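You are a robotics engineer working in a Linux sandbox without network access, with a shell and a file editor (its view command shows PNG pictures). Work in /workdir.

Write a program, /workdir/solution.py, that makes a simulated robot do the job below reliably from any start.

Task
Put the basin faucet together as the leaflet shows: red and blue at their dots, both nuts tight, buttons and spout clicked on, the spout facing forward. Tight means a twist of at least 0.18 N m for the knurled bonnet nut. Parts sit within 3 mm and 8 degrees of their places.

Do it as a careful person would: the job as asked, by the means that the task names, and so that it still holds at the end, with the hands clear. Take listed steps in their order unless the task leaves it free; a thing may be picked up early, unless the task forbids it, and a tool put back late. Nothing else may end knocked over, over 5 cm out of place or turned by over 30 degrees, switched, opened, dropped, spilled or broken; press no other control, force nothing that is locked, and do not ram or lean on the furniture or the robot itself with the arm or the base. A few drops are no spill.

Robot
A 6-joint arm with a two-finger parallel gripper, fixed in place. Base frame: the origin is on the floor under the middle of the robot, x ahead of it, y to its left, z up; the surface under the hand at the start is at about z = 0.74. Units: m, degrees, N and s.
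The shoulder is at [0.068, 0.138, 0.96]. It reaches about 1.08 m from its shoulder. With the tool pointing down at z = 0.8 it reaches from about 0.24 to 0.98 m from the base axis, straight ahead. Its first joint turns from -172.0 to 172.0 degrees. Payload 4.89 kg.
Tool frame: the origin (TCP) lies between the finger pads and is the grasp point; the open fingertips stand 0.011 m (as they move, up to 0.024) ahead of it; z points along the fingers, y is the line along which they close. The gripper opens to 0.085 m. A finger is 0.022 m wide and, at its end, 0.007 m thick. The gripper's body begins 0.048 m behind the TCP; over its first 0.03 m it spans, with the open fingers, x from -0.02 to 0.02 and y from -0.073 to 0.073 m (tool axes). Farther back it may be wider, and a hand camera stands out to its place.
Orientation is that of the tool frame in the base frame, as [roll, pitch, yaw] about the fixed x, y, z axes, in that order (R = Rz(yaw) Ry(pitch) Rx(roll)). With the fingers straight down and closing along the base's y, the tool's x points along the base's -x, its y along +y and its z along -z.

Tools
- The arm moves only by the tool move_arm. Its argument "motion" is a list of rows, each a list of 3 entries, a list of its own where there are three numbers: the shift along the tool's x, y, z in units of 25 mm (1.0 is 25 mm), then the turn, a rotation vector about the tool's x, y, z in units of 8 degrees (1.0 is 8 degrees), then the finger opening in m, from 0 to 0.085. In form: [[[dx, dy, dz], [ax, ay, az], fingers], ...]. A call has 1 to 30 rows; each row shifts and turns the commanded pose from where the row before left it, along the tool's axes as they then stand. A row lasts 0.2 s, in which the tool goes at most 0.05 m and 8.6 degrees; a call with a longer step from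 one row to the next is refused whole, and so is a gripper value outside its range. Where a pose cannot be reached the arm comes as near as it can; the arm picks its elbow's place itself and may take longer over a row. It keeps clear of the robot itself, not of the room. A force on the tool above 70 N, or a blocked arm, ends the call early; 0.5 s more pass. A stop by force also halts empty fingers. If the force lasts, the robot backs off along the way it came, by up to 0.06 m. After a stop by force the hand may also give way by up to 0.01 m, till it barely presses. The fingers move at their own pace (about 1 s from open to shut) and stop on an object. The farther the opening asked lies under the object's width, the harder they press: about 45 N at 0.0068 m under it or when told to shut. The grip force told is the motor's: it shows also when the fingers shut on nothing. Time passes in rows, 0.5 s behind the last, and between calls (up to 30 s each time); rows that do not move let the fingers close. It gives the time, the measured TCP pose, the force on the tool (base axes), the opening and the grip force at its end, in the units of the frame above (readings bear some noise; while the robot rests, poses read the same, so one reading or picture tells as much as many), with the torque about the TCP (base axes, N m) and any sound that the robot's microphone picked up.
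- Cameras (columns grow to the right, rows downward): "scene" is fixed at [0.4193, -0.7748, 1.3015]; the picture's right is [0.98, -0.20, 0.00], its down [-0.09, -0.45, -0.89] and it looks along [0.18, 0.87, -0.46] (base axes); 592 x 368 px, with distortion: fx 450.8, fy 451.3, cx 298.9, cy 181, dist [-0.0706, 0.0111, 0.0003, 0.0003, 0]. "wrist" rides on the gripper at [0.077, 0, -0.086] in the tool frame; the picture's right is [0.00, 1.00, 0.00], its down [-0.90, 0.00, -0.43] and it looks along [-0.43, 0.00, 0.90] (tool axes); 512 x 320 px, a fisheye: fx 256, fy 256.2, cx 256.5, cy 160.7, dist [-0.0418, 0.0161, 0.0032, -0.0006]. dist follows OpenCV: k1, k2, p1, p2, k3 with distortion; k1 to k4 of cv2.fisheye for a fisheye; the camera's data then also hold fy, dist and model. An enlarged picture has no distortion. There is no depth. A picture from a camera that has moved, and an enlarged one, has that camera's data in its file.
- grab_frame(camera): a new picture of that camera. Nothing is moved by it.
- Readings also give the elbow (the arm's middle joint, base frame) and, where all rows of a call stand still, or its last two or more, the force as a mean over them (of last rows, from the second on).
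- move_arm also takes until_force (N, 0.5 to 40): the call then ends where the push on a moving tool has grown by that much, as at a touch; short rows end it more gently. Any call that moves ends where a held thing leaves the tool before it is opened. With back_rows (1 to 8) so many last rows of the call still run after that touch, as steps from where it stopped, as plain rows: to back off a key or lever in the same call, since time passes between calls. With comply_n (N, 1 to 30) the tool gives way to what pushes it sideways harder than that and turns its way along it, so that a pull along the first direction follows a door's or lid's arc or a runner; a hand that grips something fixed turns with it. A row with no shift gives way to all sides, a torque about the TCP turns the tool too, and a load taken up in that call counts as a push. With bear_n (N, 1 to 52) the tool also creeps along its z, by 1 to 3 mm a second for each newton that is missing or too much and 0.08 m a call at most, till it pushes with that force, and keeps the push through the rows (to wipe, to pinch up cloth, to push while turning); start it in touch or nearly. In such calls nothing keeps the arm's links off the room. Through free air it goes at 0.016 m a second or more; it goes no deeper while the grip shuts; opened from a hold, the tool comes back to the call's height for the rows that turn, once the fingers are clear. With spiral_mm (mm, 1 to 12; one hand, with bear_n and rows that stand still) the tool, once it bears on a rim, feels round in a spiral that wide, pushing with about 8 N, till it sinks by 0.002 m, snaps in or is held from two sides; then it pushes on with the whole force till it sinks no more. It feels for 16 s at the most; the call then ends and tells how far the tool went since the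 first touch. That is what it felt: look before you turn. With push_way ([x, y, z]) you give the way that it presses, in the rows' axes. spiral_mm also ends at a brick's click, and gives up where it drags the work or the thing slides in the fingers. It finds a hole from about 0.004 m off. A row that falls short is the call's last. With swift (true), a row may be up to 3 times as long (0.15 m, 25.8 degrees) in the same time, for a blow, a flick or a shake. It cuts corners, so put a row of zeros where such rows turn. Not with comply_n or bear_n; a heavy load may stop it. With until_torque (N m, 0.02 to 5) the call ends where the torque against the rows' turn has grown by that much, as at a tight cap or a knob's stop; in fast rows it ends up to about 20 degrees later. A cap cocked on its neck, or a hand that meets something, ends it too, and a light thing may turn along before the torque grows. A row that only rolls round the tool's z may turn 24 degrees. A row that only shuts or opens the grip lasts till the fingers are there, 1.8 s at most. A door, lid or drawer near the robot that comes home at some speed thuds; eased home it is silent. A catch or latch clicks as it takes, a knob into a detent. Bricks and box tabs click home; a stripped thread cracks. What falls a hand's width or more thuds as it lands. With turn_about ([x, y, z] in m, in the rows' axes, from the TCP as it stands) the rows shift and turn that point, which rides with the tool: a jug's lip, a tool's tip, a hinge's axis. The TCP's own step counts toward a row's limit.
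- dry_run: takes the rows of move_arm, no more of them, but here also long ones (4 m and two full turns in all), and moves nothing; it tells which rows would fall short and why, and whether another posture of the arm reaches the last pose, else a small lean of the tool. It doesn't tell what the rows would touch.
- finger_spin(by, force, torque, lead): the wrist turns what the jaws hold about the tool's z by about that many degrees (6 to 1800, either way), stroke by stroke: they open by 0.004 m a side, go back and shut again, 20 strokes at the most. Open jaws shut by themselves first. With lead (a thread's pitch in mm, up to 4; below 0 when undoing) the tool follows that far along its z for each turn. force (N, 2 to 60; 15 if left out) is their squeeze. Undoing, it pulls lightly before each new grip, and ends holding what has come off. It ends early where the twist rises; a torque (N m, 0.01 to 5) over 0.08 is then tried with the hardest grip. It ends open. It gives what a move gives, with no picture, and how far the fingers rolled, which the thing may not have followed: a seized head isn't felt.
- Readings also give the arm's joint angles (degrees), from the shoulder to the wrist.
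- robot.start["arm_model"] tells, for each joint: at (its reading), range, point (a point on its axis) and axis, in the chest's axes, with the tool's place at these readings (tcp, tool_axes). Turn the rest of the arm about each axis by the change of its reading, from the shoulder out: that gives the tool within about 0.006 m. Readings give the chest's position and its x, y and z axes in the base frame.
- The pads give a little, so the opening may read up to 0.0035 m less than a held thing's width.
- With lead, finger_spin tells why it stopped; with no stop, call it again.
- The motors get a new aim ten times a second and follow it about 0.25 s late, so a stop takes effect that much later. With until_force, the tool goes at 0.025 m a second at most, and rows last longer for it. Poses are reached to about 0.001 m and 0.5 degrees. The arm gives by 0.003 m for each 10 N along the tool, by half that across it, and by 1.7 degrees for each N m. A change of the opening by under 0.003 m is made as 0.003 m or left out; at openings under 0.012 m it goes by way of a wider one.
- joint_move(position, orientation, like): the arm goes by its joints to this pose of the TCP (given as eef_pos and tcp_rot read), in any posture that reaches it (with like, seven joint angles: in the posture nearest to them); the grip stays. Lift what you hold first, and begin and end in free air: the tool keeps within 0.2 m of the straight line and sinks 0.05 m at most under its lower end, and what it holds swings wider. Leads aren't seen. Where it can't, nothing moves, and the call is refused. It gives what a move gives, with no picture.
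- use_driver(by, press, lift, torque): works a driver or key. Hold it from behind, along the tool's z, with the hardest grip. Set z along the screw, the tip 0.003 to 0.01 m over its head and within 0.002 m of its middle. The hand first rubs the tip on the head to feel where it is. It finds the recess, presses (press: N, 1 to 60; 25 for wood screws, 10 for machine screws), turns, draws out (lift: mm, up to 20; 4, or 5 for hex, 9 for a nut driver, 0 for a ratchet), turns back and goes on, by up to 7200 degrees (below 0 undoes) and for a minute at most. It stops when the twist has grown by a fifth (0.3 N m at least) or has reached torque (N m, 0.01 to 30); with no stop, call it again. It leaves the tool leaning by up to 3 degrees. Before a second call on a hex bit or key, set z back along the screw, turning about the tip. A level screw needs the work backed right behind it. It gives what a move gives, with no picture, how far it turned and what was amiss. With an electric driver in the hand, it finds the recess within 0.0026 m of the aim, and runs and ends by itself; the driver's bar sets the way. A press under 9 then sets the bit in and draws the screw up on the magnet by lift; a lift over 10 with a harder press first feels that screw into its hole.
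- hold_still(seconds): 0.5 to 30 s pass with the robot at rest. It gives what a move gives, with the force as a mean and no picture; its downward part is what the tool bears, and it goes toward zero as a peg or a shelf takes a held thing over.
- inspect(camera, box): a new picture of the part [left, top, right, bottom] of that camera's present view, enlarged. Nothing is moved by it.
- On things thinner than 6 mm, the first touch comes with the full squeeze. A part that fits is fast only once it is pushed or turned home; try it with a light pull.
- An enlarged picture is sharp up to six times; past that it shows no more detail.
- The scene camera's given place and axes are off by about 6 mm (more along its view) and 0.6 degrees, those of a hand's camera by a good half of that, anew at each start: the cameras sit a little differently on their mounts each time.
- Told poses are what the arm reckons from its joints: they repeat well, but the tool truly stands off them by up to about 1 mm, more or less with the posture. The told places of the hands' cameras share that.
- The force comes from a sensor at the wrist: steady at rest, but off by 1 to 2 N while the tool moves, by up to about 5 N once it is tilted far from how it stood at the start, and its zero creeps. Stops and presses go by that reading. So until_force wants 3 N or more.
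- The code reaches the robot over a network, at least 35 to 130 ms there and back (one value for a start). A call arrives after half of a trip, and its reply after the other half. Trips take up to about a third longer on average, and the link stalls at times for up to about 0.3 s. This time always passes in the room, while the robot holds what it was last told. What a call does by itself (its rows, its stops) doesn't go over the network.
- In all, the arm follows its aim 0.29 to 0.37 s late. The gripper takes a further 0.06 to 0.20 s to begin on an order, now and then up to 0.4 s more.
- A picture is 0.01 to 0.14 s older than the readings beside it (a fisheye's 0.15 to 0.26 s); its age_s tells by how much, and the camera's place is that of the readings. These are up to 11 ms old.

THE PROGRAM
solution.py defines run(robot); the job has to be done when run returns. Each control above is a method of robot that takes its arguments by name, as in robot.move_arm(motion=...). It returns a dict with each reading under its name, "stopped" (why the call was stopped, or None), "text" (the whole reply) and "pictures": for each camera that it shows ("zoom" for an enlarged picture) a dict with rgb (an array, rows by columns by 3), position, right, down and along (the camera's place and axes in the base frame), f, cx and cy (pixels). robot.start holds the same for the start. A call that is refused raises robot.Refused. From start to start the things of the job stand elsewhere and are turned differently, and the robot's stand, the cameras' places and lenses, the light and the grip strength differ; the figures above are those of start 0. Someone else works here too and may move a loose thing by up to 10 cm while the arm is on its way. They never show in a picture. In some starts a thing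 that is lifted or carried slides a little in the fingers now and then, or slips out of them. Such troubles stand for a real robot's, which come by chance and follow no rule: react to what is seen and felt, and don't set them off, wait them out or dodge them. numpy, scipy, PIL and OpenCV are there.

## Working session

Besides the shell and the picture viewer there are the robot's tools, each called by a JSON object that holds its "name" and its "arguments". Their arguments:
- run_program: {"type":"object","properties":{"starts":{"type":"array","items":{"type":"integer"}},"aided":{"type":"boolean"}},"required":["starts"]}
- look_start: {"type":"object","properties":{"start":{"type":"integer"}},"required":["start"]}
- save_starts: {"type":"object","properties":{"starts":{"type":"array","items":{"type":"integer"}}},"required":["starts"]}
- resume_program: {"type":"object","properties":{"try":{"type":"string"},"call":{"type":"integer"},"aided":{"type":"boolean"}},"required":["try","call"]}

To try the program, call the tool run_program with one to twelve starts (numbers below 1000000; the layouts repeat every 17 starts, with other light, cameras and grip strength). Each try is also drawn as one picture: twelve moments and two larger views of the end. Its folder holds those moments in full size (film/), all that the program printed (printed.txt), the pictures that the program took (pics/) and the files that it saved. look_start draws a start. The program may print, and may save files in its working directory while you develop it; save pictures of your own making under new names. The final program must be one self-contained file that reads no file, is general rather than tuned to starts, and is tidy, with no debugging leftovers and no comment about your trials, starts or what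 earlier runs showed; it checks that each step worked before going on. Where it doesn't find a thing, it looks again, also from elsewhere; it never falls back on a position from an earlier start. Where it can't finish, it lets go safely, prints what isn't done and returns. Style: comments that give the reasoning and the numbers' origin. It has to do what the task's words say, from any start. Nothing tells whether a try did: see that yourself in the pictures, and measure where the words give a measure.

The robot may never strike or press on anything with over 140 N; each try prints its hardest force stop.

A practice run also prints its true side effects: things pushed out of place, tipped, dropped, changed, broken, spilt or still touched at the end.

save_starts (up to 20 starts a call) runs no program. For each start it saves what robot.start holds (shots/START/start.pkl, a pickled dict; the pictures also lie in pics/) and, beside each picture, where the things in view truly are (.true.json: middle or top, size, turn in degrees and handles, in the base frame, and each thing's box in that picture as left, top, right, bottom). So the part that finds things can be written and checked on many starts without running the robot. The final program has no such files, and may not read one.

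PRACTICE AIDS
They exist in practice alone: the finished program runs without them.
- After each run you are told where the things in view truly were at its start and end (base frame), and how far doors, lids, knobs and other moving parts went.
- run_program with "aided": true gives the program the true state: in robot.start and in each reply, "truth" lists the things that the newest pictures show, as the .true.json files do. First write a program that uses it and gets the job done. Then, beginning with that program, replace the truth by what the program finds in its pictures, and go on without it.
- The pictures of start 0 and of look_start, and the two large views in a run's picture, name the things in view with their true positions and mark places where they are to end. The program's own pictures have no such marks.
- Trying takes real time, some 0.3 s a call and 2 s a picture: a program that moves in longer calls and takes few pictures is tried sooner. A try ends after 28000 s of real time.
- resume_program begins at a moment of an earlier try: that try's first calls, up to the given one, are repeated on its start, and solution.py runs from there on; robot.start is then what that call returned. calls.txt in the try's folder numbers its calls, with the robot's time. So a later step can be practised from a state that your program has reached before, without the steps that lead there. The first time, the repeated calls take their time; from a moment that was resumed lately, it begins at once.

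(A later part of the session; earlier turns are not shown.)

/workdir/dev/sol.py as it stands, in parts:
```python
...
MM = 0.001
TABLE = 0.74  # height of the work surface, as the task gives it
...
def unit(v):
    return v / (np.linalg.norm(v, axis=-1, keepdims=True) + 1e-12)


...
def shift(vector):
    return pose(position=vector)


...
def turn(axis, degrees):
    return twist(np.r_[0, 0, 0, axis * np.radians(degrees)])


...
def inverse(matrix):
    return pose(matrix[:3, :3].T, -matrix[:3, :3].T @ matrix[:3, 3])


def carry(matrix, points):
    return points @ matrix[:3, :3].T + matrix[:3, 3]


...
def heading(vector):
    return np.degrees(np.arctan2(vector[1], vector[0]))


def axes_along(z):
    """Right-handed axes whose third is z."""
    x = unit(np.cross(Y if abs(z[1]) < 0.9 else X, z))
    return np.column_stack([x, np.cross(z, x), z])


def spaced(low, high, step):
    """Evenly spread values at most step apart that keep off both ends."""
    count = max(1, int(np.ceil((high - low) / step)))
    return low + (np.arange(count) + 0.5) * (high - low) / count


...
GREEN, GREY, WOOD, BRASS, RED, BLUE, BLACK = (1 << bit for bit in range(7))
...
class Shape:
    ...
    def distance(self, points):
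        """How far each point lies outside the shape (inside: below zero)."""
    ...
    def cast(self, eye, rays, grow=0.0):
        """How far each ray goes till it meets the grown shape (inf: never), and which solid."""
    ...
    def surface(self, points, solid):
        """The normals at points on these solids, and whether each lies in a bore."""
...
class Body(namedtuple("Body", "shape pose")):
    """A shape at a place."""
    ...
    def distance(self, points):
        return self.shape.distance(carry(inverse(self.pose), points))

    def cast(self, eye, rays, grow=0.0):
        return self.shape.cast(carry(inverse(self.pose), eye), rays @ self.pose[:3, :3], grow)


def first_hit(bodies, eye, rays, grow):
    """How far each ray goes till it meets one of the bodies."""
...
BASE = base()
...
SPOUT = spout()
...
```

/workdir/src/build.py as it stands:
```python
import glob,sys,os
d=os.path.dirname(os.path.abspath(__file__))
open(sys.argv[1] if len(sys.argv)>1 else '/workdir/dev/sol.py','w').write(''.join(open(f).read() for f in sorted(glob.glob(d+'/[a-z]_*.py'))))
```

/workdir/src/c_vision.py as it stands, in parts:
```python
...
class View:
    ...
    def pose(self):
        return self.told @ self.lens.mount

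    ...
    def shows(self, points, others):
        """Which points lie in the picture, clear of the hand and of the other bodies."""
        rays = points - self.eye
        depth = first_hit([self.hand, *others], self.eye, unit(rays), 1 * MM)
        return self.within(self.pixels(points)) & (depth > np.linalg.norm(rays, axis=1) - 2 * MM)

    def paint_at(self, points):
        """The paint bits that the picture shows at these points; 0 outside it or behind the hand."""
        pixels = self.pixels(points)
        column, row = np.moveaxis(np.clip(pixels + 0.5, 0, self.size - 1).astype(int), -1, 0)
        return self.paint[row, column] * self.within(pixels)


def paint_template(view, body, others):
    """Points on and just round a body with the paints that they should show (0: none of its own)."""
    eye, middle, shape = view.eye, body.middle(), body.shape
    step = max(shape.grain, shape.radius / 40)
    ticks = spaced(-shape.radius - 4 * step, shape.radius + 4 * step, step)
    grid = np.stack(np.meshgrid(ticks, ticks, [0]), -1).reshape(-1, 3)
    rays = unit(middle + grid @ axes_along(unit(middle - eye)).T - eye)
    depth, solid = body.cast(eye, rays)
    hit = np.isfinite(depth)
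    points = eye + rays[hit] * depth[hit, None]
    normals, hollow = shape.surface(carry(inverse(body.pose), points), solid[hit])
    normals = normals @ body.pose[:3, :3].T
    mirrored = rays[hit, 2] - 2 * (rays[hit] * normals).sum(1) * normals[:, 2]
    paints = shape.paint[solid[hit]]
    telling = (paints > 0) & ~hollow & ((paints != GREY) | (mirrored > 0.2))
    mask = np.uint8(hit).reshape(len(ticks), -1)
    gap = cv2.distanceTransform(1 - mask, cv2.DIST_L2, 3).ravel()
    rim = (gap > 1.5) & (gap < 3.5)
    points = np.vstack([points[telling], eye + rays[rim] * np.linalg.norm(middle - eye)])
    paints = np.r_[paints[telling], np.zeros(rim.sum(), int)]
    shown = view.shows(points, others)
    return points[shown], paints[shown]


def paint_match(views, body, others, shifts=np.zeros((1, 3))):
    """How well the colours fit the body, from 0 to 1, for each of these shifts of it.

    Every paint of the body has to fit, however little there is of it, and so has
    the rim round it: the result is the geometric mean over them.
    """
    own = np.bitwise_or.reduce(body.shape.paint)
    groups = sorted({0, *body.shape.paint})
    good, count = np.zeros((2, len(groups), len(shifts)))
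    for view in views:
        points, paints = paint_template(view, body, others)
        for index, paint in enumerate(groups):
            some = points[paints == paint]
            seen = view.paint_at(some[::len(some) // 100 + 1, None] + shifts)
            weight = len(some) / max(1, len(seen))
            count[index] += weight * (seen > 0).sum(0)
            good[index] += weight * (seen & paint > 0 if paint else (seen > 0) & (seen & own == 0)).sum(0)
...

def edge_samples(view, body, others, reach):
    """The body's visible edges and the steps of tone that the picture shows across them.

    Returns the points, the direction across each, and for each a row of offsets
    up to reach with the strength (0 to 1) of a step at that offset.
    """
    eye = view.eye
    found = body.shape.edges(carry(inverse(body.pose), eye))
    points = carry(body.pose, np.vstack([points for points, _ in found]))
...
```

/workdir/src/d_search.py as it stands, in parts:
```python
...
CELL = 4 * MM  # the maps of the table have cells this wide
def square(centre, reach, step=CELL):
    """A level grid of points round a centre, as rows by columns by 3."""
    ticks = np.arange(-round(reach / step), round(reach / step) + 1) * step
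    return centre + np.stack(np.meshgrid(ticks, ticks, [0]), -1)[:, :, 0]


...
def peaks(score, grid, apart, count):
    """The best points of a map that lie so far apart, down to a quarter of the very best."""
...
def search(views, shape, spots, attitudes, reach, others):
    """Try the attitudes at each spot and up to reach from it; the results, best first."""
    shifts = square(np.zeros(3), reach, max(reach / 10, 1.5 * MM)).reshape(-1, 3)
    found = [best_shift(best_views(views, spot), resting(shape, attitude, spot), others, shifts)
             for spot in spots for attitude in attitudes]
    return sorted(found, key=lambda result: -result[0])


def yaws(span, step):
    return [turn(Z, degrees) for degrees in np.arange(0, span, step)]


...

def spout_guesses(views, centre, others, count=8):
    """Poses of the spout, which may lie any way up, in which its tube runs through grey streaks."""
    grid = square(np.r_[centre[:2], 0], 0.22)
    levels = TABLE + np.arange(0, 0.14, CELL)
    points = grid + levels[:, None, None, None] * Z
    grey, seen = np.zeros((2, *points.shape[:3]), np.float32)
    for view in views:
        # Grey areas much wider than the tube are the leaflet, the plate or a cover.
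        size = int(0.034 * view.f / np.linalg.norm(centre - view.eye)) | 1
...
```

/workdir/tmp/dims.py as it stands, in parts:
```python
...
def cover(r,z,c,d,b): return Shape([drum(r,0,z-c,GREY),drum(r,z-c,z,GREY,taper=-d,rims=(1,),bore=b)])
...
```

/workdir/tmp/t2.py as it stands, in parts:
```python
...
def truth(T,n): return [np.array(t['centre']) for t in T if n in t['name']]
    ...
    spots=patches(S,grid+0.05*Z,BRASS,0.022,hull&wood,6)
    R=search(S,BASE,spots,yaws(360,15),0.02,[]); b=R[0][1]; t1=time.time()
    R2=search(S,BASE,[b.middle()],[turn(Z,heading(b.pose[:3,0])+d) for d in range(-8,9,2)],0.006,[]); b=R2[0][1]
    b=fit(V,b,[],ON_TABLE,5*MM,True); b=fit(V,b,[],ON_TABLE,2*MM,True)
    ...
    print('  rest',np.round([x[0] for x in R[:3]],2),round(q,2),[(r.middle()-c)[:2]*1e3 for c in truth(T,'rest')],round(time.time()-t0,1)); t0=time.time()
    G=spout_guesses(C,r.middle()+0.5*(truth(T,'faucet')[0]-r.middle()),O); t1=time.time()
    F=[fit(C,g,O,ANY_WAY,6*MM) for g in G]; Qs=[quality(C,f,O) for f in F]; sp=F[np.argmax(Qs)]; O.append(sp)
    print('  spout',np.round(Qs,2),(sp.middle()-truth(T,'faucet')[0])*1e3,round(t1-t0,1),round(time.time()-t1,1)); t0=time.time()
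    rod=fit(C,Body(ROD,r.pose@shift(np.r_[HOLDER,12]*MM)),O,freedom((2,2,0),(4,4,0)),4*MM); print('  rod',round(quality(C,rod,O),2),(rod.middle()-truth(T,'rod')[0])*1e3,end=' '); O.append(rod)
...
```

View /workdir/tmp/m.png

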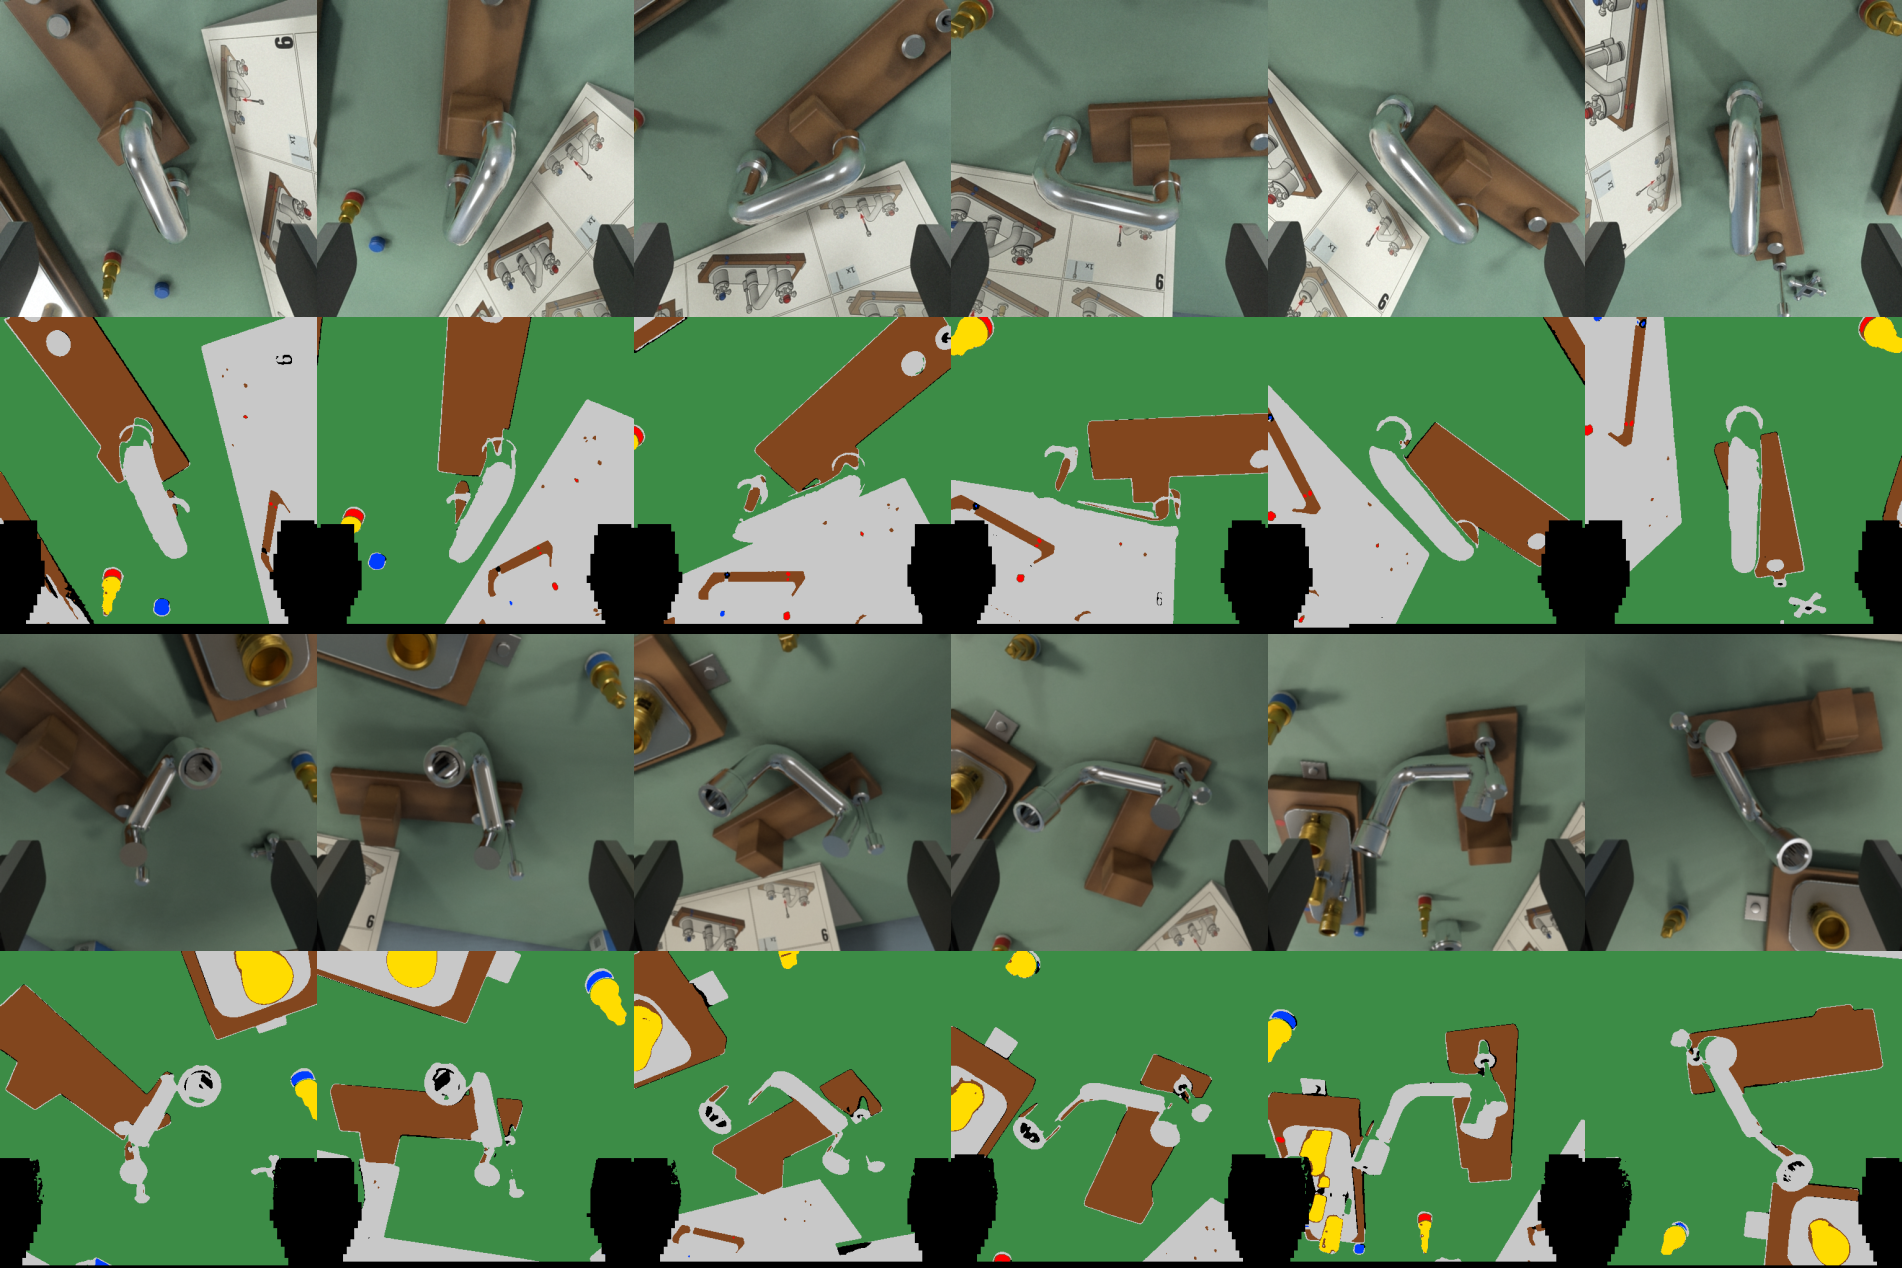

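```bash
cd /workdir/src; python3 - <<'E'
s=open('c_vision.py').read()
i=s.index("def paint_template"); j=s.index("def edge_samples")
s=s[:i]+'''def paint_template(view, body, others):
    """Points on a body and on the table round it, with the paints that they should show."""
    eye, middle, shape = view.eye, body.middle(), body.shape
    step = max(shape.grain, shape.radius / 40)
    ticks = spaced(-shape.radius - 4 * step, shape.radius + 4 * step, step)
    grid = np.stack(np.meshgrid(ticks, ticks, [0]), -1).reshape(-1, 3)
    rays = unit(middle + grid @ axes_along(unit(middle - eye)).T - eye)
    depth, solid = body.cast(eye, rays)
    hit = np.isfinite(depth)
    points = eye + rays[hit] * depth[hit, None]
    normals, hollow = shape.surface(carry(inverse(body.pose), points), solid[hit])
    normals = normals @ body.pose[:3, :3].T
    mirrored = rays[hit, 2] - 2 * (rays[hit] * normals).sum(1) * normals[:, 2]
    paints = shape.paint[solid[hit]]
    telling = (paints > 0) & ~hollow & ((paints != GREY) | (mirrored > 0.2)) & view.shows(points, others)
    gap = cv2.distanceTransform(np.uint8(~hit).reshape(len(ticks), -1), cv2.DIST_L2, 3).ravel()
    rim = rays[(gap > 1.5) & (gap < 3.5)]
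    rim = eye + rim[np.isinf(first_hit(others, eye, rim, 2 * MM))] * np.linalg.norm(middle - eye)
    return np.vstack([points[telling], rim]), np.r_[paints[telling], np.full(len(rim), GREEN)]


def paint_match(views, body, others, shifts=np.zeros((1, 3))):
    """How well the colours fit the body, from 0 to 1, for each of these shifts of it.

    Every paint of the body has to fit, however little there is of it, and so has
    the table round it: the result is the geometric mean over them. A paint that
    can't be seen at all counts against the body, unseen table doesn't.
    """
    groups = [GREEN, *sorted(set(body.shape.paint) - {0})]
    good, count = np.ones((len(groups), len(shifts))), np.full((len(groups), len(shifts)), 4.0)
    good[0] = 4
    for view in views:
        points, paints = paint_template(view, body, others)
        for index, paint in enumerate(groups):
            some = points[paints == paint]
            seen = view.paint_at(some[::len(some) // 80 + 1, None] + shifts)
            weight = len(some) / max(1, len(seen))
            count[index] += weight * (seen > 0).sum(0)
            good[index] += weight * (seen & paint > 0).sum(0)
    return np.exp(np.log(good / count).mean(0))


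'''+s[j:]
open('c_vision.py','w').write(s)
s=open('d_search.py').read()
i=s.index("def spout_guesses")
s=s[:i]+'''def grey_streaks(views, points, others):
    """For each point of a lattice, the share of the views that show a narrow grey streak there."""
    grey, seen = np.zeros((2, *points.shape[:3]), np.float32)
    for view in views:
        # Grey areas much wider than the tube are the leaflet, the plate or a cover.
        size = int(0.034 * view.f / np.linalg.norm(points.mean((0, 1, 2)) - view.eye)) | 1
        thin = cv2.morphologyEx(np.uint8(view.paint & GREY > 0), cv2.MORPH_TOPHAT,
                                cv2.getStructuringElement(cv2.MORPH_ELLIPSE, (size, size)))
        # The streak lies on the tube's upper side, some 5 mm over its axis.
        pixels = np.float32(view.pixels(points + 5 * MM * Z)).reshape(-1, points.shape[2], 2)
        grey += cv2.remap(cv2.GaussianBlur(np.float32(thin), (0, 0), size / 10), pixels, None,
                          cv2.INTER_LINEAR).reshape(grey.shape)
        seen += view.paint_at(points) > 0
    volume = grey / np.maximum(seen, max(1, 0.7 * seen.max()))
    for body in others:
        near = np.linalg.norm(points - body.middle(), axis=-1) < body.shape.radius
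        volume[near] *= body.distance(points[near]) > 5 * MM
    return volume


def spout_guesses(views, centre, others, count):
    """Poses of the spout, which may lie any way up, in which its tube runs through grey streaks."""
    points = square(np.r_[centre[:2], TABLE], 0.22) + np.arange(0, 0.14, CELL)[:, None, None, None] * Z
    # A streak that under a third of the views show counts against a pose; the table does so firmly.
    volume = grey_streaks(views, points, others) - 0.3
    volume[:2] = -1
    stretches = [(s.frame, spaced(-s.half[2], s.half[2], 0.012)) for s in SPOUT.solids if s.half[2] > 3 * MM]
    axis = np.vstack([carry(frame, along[:, None] * Z) for frame, along in stretches] + [[0, 0, 0], [0.1, 0, 0.048]])
    ways = np.vstack([0 * along[:, None] + frame[:3, 2] for frame, along in stretches] + [-Z, -Z])
    pivot = np.array([0.055, 0, 0.093])  # the middle of the level run

    def score(rotations, places):
        cells = ((axis - pivot) @ rotations.swapaxes(-1, -2) + places[..., None, :] - points[0, 0, 0]) / CELL
        column, row, level = np.moveaxis(np.clip(cells + 0.5, 0, np.array(volume.shape[::-1]) - 1).astype(int), -1, 0)
        # Upright stretches mirror the table and tell nothing; the two end faces show when they face up.
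        rise = rotations[..., 2, :] @ ways.T
        weights = np.c_[1.05 - rise[:, :-2] ** 2, 2 * np.maximum(rise[:, -2:], 0)]
        afloat = np.maximum(level.min(-1) * CELL - 0.025, 0)
        return (weights * volume[level, row, column]).sum(-1) - 200 * afloat

    # Try many turns about the likeliest points, then let the best of them climb.
    spots = peaks(volume + 0.3, points, 0.012, 60)
    if not spots:
        return []
    random = np.random.default_rng(0)
    turns = Rotation.random(6000, random).as_matrix()
    rotations = np.vstack([turns[np.argsort(-score(turns, spot))[:10]] for spot in spots])
    places = np.repeat(spots, 10, axis=0)
    scores = score(rotations, places)
    for size in np.geomspace(1, 0.15, 200):
        nudges = random.normal(0, size, (len(places), 6))
        tried = Rotation.from_rotvec(0.15 * nudges[:, :3]).as_matrix() @ rotations, places + 5 * MM * nudges[:, 3:]
        new = score(*tried)
        better = new > scores
        rotations[better], places[better], scores[better] = tried[0][better], tried[1][better], new[better]
    guesses = []
    for index in np.argsort(-scores):
        place = pose(rotations[index], places[index]) @ shift(-pivot)
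        if len(guesses) < count and all(abs(carry(place, axis) - carry(g.pose, axis)).max() > 0.012 for g in guesses):
            guesses.append(Body(SPOUT, place))
    return guesses
'''
open('d_search.py','w').write(s)
s=open('../tmp/t2.py').read()
s=s.replace("R=search(S,BASE,spots,yaws(360,15),0.02,[])","R=search(S,BASE,spots,yaws(180,15),0.02,[])")
s=s.replace("[turn(Z,heading(b.pose[:3,0])+d) for d in range(-8,9,2)]","[turn(Z,heading(b.pose[:3,0])+d+e) for d in range(-8,9,2) for e in (0,180)]")
s=s.replace("G=spout_guesses(C,r.middle()+0.5*(truth(T,'faucet')[0]-r.middle()),O); t1=time.time()","G0=spout_guesses(S,r.middle(),O,1)[0]; print('  first',(G0.middle()-truth(T,'faucet')[0])*1e3,end=''); G=spout_guesses(C,G0.middle(),O,12); t1=time.time()")
s=s.replace("print('  spout',np.round(Qs,2)","print('  spout',(np.array(Qs)*100).astype(int)")
open('../tmp/t2.py','w').write(s)
E
python3 build.py; cd ../tmp; export OMP_NUM_THREADS=1 OPENBLAS_NUM_THREADS=1; python3 t2.py 0 1 2 3 4 6 7 8 > o1.txt 2>&1 & python3 t2.py 5 9 10 11 12 13 14 15 16 > o2.txt 2>&1; wait; cat o1.txt o2.txt | grep -v "rod\|  rest" | cut -c1-170;  cat o1.txt o2.txt | grep "rod" | cut -c30- | sed 's/cover //g; s/nut //g; s/red val//; s/blue va//; s/red ind//; s/blue in//; s/handle //g; s/0\././g'
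```

```text
0 base [0.4  0.34 0.33] 0.87 0.69 [654.33 209.54 -78.54] [ 0.12 -2.93 -0.05 -5.92 -0.02 -7.12] 10.8 2.3
  first [-206.83   11.24  -63.86]  spout [29 29 24 23 27 25 30 24 38 31 28 30] [31.11 -6.04  1.29] 3.7 3.5
1 base [0.47 0.43 0.43] 0.69 0.51 [557.24 607.63  -8.63] [-3.78 -2.41 -1.15 -3.6  -6.97  2.18] 10.6 2.4
  first [  91.67 -328.4    49.77]  spout [25 25 25 24 26 25 24 25 28 25 25 28] [ -44.62 -118.73   62.14] 3.5 3.0
2 base [0.42 0.41 0.39] 0.44 0.33 [342.67 480.82 167.76] [-2.57  5.07  2.44 14.67  5.2   3.82] 11.3 2.5
  first [ 1.74 -0.39  1.66]  spout [56 45 48 43 46 46 42 49 44 43 42 39] [ 2.95  1.68 -4.11] 3.8 4.9
3 base [0.7  0.69 0.4 ] 0.84 0.67 [448.07 674.5   -4.94] [-3.27  0.81  5.02 -1.78  2.94 -1.19] 10.4 2.5
  first [  89.85 -224.17   23.46]  spout [21 23 27 22 23 23 22 22 22 24 18 23] [45.01 51.18 25.23] 3.6 3.0
4 base [0.48 0.46 0.44] 0.53 0.43 [594.2  594.23  -3.81] [-1.13  3.84 -4.25  4.88  8.26 -7.68] 11.1 2.4
  first [4.35 8.62 7.21]  spout [46 40 37 35 35 34 32 37 35 37 37 31] [-3.32 -1.29  9.45] 3.7 3.6
6 base [0.81 0.45 0.37] 0.86 0.67 [274.25 666.51   2.06] [ -1.64  -0.43   0.42 -10.56   6.6   -1.23] 11.2 2.5
  first [ 0.4   0.48 -2.45]  spout [58 52 52 50 48 49 45 50 48 41 45 45] [ 2.62  2.76 -3.66] 3.6 3.9
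7 base [0.45 0.41 0.41] 0.85 0.73 [630.36 400.38 -31.5 ] [ 0.39  0.35  4.87 -2.86  1.1  -1.03] 11.0 2.5
  first [-2.55  1.44  0.02]  spout [67 60 50 51 50 51 51 52 54 42 47 44] [-2.99  2.9  -1.83] 3.7 4.2
8 base [0.8  0.35 0.35] 0.83 0.69 [448.12 595.58   0.8 ] [-4.64  1.31 -0.06 -2.65  1.83 -3.06] 10.9 2.6
  first [-4.36  2.12 -3.9 ]  spout [62 60 58 58 55 51 38 45 42 54 45 43] [-2.65  3.82 -2.38] 3.9 5.0
5 base [0.4  0.36 0.34] 0.84 0.7 [745.51 234.85 -38.55] [-3.29 -2.08  4.91 -5.53 -0.21  2.92] 10.6 2.3
  first [-4.28 -1.97  2.22]  spout [62 51 50 48 50 41 50 45 47 39 40 38] [-3.93  1.96 -4.33] 3.8 4.2
9 base [0.6  0.55 0.38] 0.76 0.63 [266.38 677.71   5.39] [-0.13 -5.72 -1.66 -7.27  6.51 -2.42] 10.7 2.6
  first [ 0.85  0.92 -0.12]  spout [66 59 45 55 41 42 40 50 41 47 38 50] [-1.88 -0.99 -0.92] 3.7 3.8
10 base [0.71 0.46 0.37] 0.79 0.68 [224.85 622.78  11.34] [-3.83 -0.39  6.81 -3.67  0.62 -5.12] 11.0 2.7
  first [-2.06  0.85 -3.07]  spout [67 62 48 55 58 43 52 52 42 37 49 40] [-0.83  5.39 -1.27] 3.6 4.0
11 base [0.78 0.78 0.46] 0.85 0.69 [337.65 690.85   2.53] [ 1.56 -0.52  1.61 -3.19 10.12 -1.41] 11.2 2.4
  first [-5.31 -0.42 -3.25]  spout [51 50 45 44 45 43 38 39 42 41 37 43] [ 0.66  6.13 -3.5 ] 3.5 3.1
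12 base [0.53 0.44 0.44] 0.73 0.65 [429.41 532.51  -7.76] [-1.28  0.89 -8.43 -5.73  1.98 -1.54] 9.5 2.5
  first [-4.69 -2.12  5.01]  spout [57 57 52 42 40 41 35 35 34 33 35 35] [ 1.76 -0.75 -0.37] 3.5 3.4
13 base [0.44 0.38 0.3 ] 0.47 0.39 [404.34 496.35  -4.16] [-1.59  5.92 -3.01  7.43  2.26 -3.47] 9.6 2.4
  first [-4.36  1.33 -0.62]  spout [56 42 39 40 38 39 37 46 36 42 36 34] [-3.    0.06 -0.15] 3.7 3.6
14 base [0.45 0.45 0.38] 0.45 0.37 [716.78 250.26 132.09] [ 1.07  0.9   0.53  0.72 -1.1  -5.16] 10.9 2.6
  first [-7.75 -4.91  8.82]  spout [67 59 52 54 49 48 45 47 45 44 48 42] [-3.52  0.91  0.73] 3.6 3.6
15 base [0.37 0.34 0.34] 0.82 0.7 [663.75 266.03 -38.86] [-0.47 -2.47  6.37 -3.04  2.42 -0.04] 11.0 2.5
  first [-3.01 -2.19  1.37]  spout [61 58 42 55 39 47 37 50 58 46 47 35] [-3.28 -2.47 -2.15] 3.5 3.2
16 base [0.45 0.35 0.34] 0.86 0.7 [589.65 377.72 -33.31] [ 1.4  -5.89  1.89 -7.34  0.85 -3.65] 10.5 2.5
  first [-1.68  3.95 -4.33]  spout [61 52 42 44 48 43 48 38 49 45 45 40] [-0.61  3.33 -1.88] 3.6 3.6
] .98/.96 2.5; .97/.96 2.5; .97/.53 .2; .97/.53 .4;  .62/.12 1.0;  .63/.12 .0;  .67/.41 1.1;  .81/.00 1.1; seal .80/.80 561.8!!!; .97/.77 .7; .91/.77 .7; 9.7
] .99/.87 1.3; .99/.87 1.4; .97/.52 2.5; .95/.52 1.8;  .59/.13 1.6;  .63/.13 .7;  .66/.00 .4;  .81/.72 2.3; seal .73/.73 916.8!!!; .93/.77 1.4; .91/.77 2.1; 9.5
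] .97/.89 .7; .97/.89 .8; .97/.50 1.1; .96/.50 .8;  .50/.11 1.1;  .60/.11 1.5;  .74/.00 1.8;  .77/.53 .7; seal .59/.50 1.3; .89/.82 .5; .86/.82 .5; 1.0
] .98/.97 3.1; .97/.97 361.7!!!; .97/.58 .9; .96/.58 2.1;  .69/.12 1.1;  .68/.15 1.4;  .65/.00 3.4;  .80/.71 1.8; seal .74/.46 1.4; .96/.90 2.5; .95/.90 1.5; 8.7
] .98/.82 14.5!!!; .93/.82 11.6!!!; .95/.47 12.1!!!; .85/.47 7.8!!!;  .39/.12 9.2!!!;  .52/.12 1.4!!!;  .61/.00 8.3!!!;  .68/.48 11.5!!!; seal .68/.68 359.6!!!; .96/.77 13.6!!!; .86/.77 11.8!!!; 7.7
] .97/.97 675.1!!!; .94/.94 1.3; .97/.51 1.5; .95/.51 1.8;  .58/.12 .5;  .57/.10 1.8;  .63/.00 4.5;  .80/.62 2.1; seal .55/.41 4.7; .93/.73 1.8; .92/.73 1.2; 9.4
] .96/.96 613.7!!!; .96/.94 2.0; .99/.52 1.0; .98/.52 1.0;  .71/.12 1.4;  .72/.13 .5;  .68/.00 1.3;  .85/.57 1.1; seal .84/.84 473.7!!!; .95/.71 .5; .91/.71 .9; 9.8
] .96/.85 2.1; .95/.85 1.5; .99/.57 1.8; .98/.57 .7;  .65/.13 1.8;  .65/.11 .5;  .68/.00 .8;  .84/.57 3.2; seal .59/.44 3.3; .93/.72 1.0; .93/.72 1.0; 9.4
] .99/.99 485.0!!!; .96/.83 1.6; .97/.59 1.1; .96/.59 .8;  .65/.12 .5;  .77/.12 1.5;  .69/.00 1.4;  .75/.61 .7; seal .75/.75 713.4!!!; .94/.69 .5; .91/.69 .5; 8.8
] .98/.96 1.1; .96/.96 .8; .97/.53 1.8; .97/.53 2.1;  .52/.13 .3;  .66/.10 2.5;  .69/.00 4.5;  .83/.67 1.8; seal .64/.24 1.6; .89/.79 4.0; .86/.79 2.5; 8.0
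] .99/.95 2.1; .96/.95 1.5; .98/.53 1.1; .95/.53 1.5;  .50/.12 .3;  .57/.12 1.1;  .67/.00 2.0;  .85/.56 .5; seal .69/.69 329.8!!!; .92/.72 .7; .88/.72 .9; 9.1
] .99/.77 4.5; .95/.77 3.4; .97/.55 2.8; .97/.55 4.3;  .52/.12 3.6;  .70/.11 3.6;  .63/.00 3.6;  .86/.68 3.4; seal .82/.82 649.4!!!; .93/.74 3.6; .92/.74 4.6; 9.1
] .99/.79 .9; .94/.79 1.2; .96/.51 1.0; .95/.51 2.0;  .55/.14 .5;  .36/.14 1.4;  .64/.00 2.3;  .80/.55 1.0; seal .48/.36 2.0; .92/.74 .6; .90/.74 1.8; 9.3
 .97/.76 3.0; .76/.76 483.7!!!; .96/.52 3.5; .96/.52 5.1!!!;  .42/.13 4.7;  .55/.10 3.3;  .64/.00 6.4!!!;  .82/.57 4.1; seal .47/.47 86.2!!!; .91/.73 4.3; .88/.73 2.2; 8.4
] .93/.87 4.6; .93/.87 2.1; .91/.50 4.3; .89/.50 2.0;  .22/.10 6.4!!!;  .67/.12 5.3!!!;  .62/.26 .8;  .54/.54 887.9!!!; seal .53/.50 4.6; .86/.74 7.3!!!; .84/.74 3.5; 1.3
] .99/.91 2.0; .96/.91 1.3; .99/.54 .5; .97/.54 .4;  .66/.12 1.4;  .68/.15 1.6;  .72/.00 1.5;  .82/.59 .5; seal .84/.84 100.4!!!; .95/.73 1.3; .93/.76 1.0; 9.5
] .97/.92 3.0; .94/.92 1.8; .98/.56 .9; .97/.56 .8;  .61/.12 1.8;  .78/.11 1.6;  .66/.00 1.7;  .83/.62 .7; seal .53/.53 1.8; .92/.80 .9; .88/.80 .9; 8.4
```

```bash
cd /workdir; ls -la . src dev tmp | head -150; wc -l src/*.py dev/*.py
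```

```text
.:
total 48
drwxr-xr-x  9 agent agent 4096 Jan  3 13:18 .
drwxr-xr-x 22 root  root  4096 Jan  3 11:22 ..
drwxr-xr-x  3 agent agent 4096 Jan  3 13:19 dev
drwxr-xr-x  2 agent agent 4096 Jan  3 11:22 pics
drwxr-xr-x 48 agent agent 4096 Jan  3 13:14 runs
drwxr-xr-x 39 agent agent 4096 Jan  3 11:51 shots
-rw-r--r--  1 agent agent 1884 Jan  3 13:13 solution.py
drwxr-xr-x  2 agent agent 4096 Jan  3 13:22 src
drwxr-xr-x  3 agent agent 4096 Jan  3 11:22 start0
drwxr-xr-x  2 agent agent 4096 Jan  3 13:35 tmp

dev:
total 64
drwxr-xr-x 3 agent agent  4096 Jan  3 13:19 .
drwxr-xr-x 9 agent agent  4096 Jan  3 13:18 ..
drwxr-xr-x 2 agent agent  4096 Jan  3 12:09 __pycache__
-rw-r--r-- 1 agent agent  6694 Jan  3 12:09 arm1.py
-rw-r--r-- 1 agent agent  3507 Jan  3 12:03 lib0.py
-rw-r--r-- 1 agent agent 34561 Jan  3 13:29 sol.py
-rw-r--r-- 1 agent agent  1137 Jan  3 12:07 vis0.py

src:
total 52
drwxr-xr-x 2 agent agent  4096 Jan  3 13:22 .
drwxr-xr-x 9 agent agent  4096 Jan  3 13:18 ..
-rw-r--r-- 1 agent agent 10667 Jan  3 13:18 a_geometry.py
-rw-r--r-- 1 agent agent  4413 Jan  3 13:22 b_things.py
-rw-r--r-- 1 agent agent   207 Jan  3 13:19 build.py
-rw-r--r-- 1 agent agent 11592 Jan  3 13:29 c_vision.py
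-rw-r--r-- 1 agent agent  7889 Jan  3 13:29 d_search.py

tmp:
total 14840
drwxr-xr-x 2 agent agent    4096 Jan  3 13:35 .
drwxr-xr-x 9 agent agent    4096 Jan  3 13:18 ..
-rw-r--r-- 1 agent agent    1202 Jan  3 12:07 c1.py
-rw-r--r-- 1 agent agent    1236 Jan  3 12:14 c2.py
-rw-r--r-- 1 agent agent     224 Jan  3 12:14 cal7.npy
-rw-r--r-- 1 agent agent     440 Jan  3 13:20 cal7.pkl
-rw-r--r-- 1 agent agent    2138 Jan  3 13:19 data.py
-rw-r--r-- 1 agent agent    3298 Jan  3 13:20 dims.py
-rw-r--r-- 1 agent agent    3824 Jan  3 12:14 hough.py
-rw-r--r-- 1 agent agent 1868998 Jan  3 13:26 m.png
-rw-r--r-- 1 agent agent    1418 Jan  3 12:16 m2.py
-rw-r--r-- 1 agent agent     597 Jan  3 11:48 mont.py
-rw-r--r-- 1 agent agent    4360 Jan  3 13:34 o1.txt
-rw-r--r-- 1 agent agent    4850 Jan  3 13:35 o2.txt
-rw-r--r-- 1 agent agent  332541 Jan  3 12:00 s0.png
-rw-r--r-- 1 agent agent  270996 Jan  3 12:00 s1.png
-rw-r--r-- 1 agent agent  340346 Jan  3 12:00 s10.png
-rw-r--r-- 1 agent agent  309651 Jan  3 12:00 s11.png
-rw-r--r-- 1 agent agent  320737 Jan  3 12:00 s12.png
-rw-r--r-- 1 agent agent  347274 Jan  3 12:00 s2.png
-rw-r--r-- 1 agent agent  291171 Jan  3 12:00 s4.png
-rw-r--r-- 1 agent agent  290293 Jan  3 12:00 s5.png
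-rw-r--r-- 1 agent agent  287267 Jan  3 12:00 s6.png
-rw-r--r-- 1 agent agent  283599 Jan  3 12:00 s7.png
-rw-r--r-- 1 agent agent  326935 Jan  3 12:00 s8.png
-rw-r--r-- 1 agent agent  315470 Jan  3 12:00 s9.png
-rw-r--r-- 1 agent agent     917 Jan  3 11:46 sheet.py
-rw-r--r-- 1 agent agent 2797491 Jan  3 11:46 sheet_scene0.png
-rw-r--r-- 1 agent agent 2609732 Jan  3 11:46 sheet_scene1.png
-rw-r--r-- 1 agent agent 2051111 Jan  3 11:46 sheet_wrist0.png
-rw-r--r-- 1 agent agent 1966532 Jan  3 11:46 sheet_wrist1.png
-rw-r--r-- 1 agent agent     220 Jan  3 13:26 t.py
-rw-r--r-- 1 agent agent    3084 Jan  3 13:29 t2.py
-rw-r--r-- 1 agent agent    2684 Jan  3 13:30 w0.pkl
-rw-r--r-- 1 agent agent    2684 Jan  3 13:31 w1.pkl
-rw-r--r-- 1 agent agent    2684 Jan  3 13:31 w10.pkl
-rw-r--r-- 1 agent agent    2684 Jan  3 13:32 w11.pkl
-rw-r--r-- 1 agent agent    2684 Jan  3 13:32 w12.pkl
-rw-r--r-- 1 agent agent    2684 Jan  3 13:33 w13.pkl
-rw-r--r-- 1 agent agent    2684 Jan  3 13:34 w14.pkl
-rw-r--r-- 1 agent agent    2684 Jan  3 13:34 w15.pkl
-rw-r--r-- 1 agent agent    2684 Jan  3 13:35 w16.pkl
-rw-r--r-- 1 agent agent    2684 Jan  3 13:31 w2.pkl
-rw-r--r-- 1 agent agent    2684 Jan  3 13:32 w3.pkl
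-rw-r--r-- 1 agent agent    2684 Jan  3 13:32 w4.pkl
-rw-r--r-- 1 agent agent    2684 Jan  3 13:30 w5.pkl
-rw-r--r-- 1 agent agent    2684 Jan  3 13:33 w6.pkl
-rw-r--r-- 1 agent agent    2684 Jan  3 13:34 w7.pkl
-rw-r--r-- 1 agent agent    2684 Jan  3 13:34 w8.pkl
-rw-r--r-- 1 agent agent    2684 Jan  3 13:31 w9.pkl
  262 src/a_geometry.py
   89 src/b_things.py
    3 src/build.py
  223 src/c_vision.py
  156 src/d_search.py
   98 dev/arm1.py
   59 dev/lib0.py
  730 dev/sol.py
   24 dev/vis0.py
 1644 total
```

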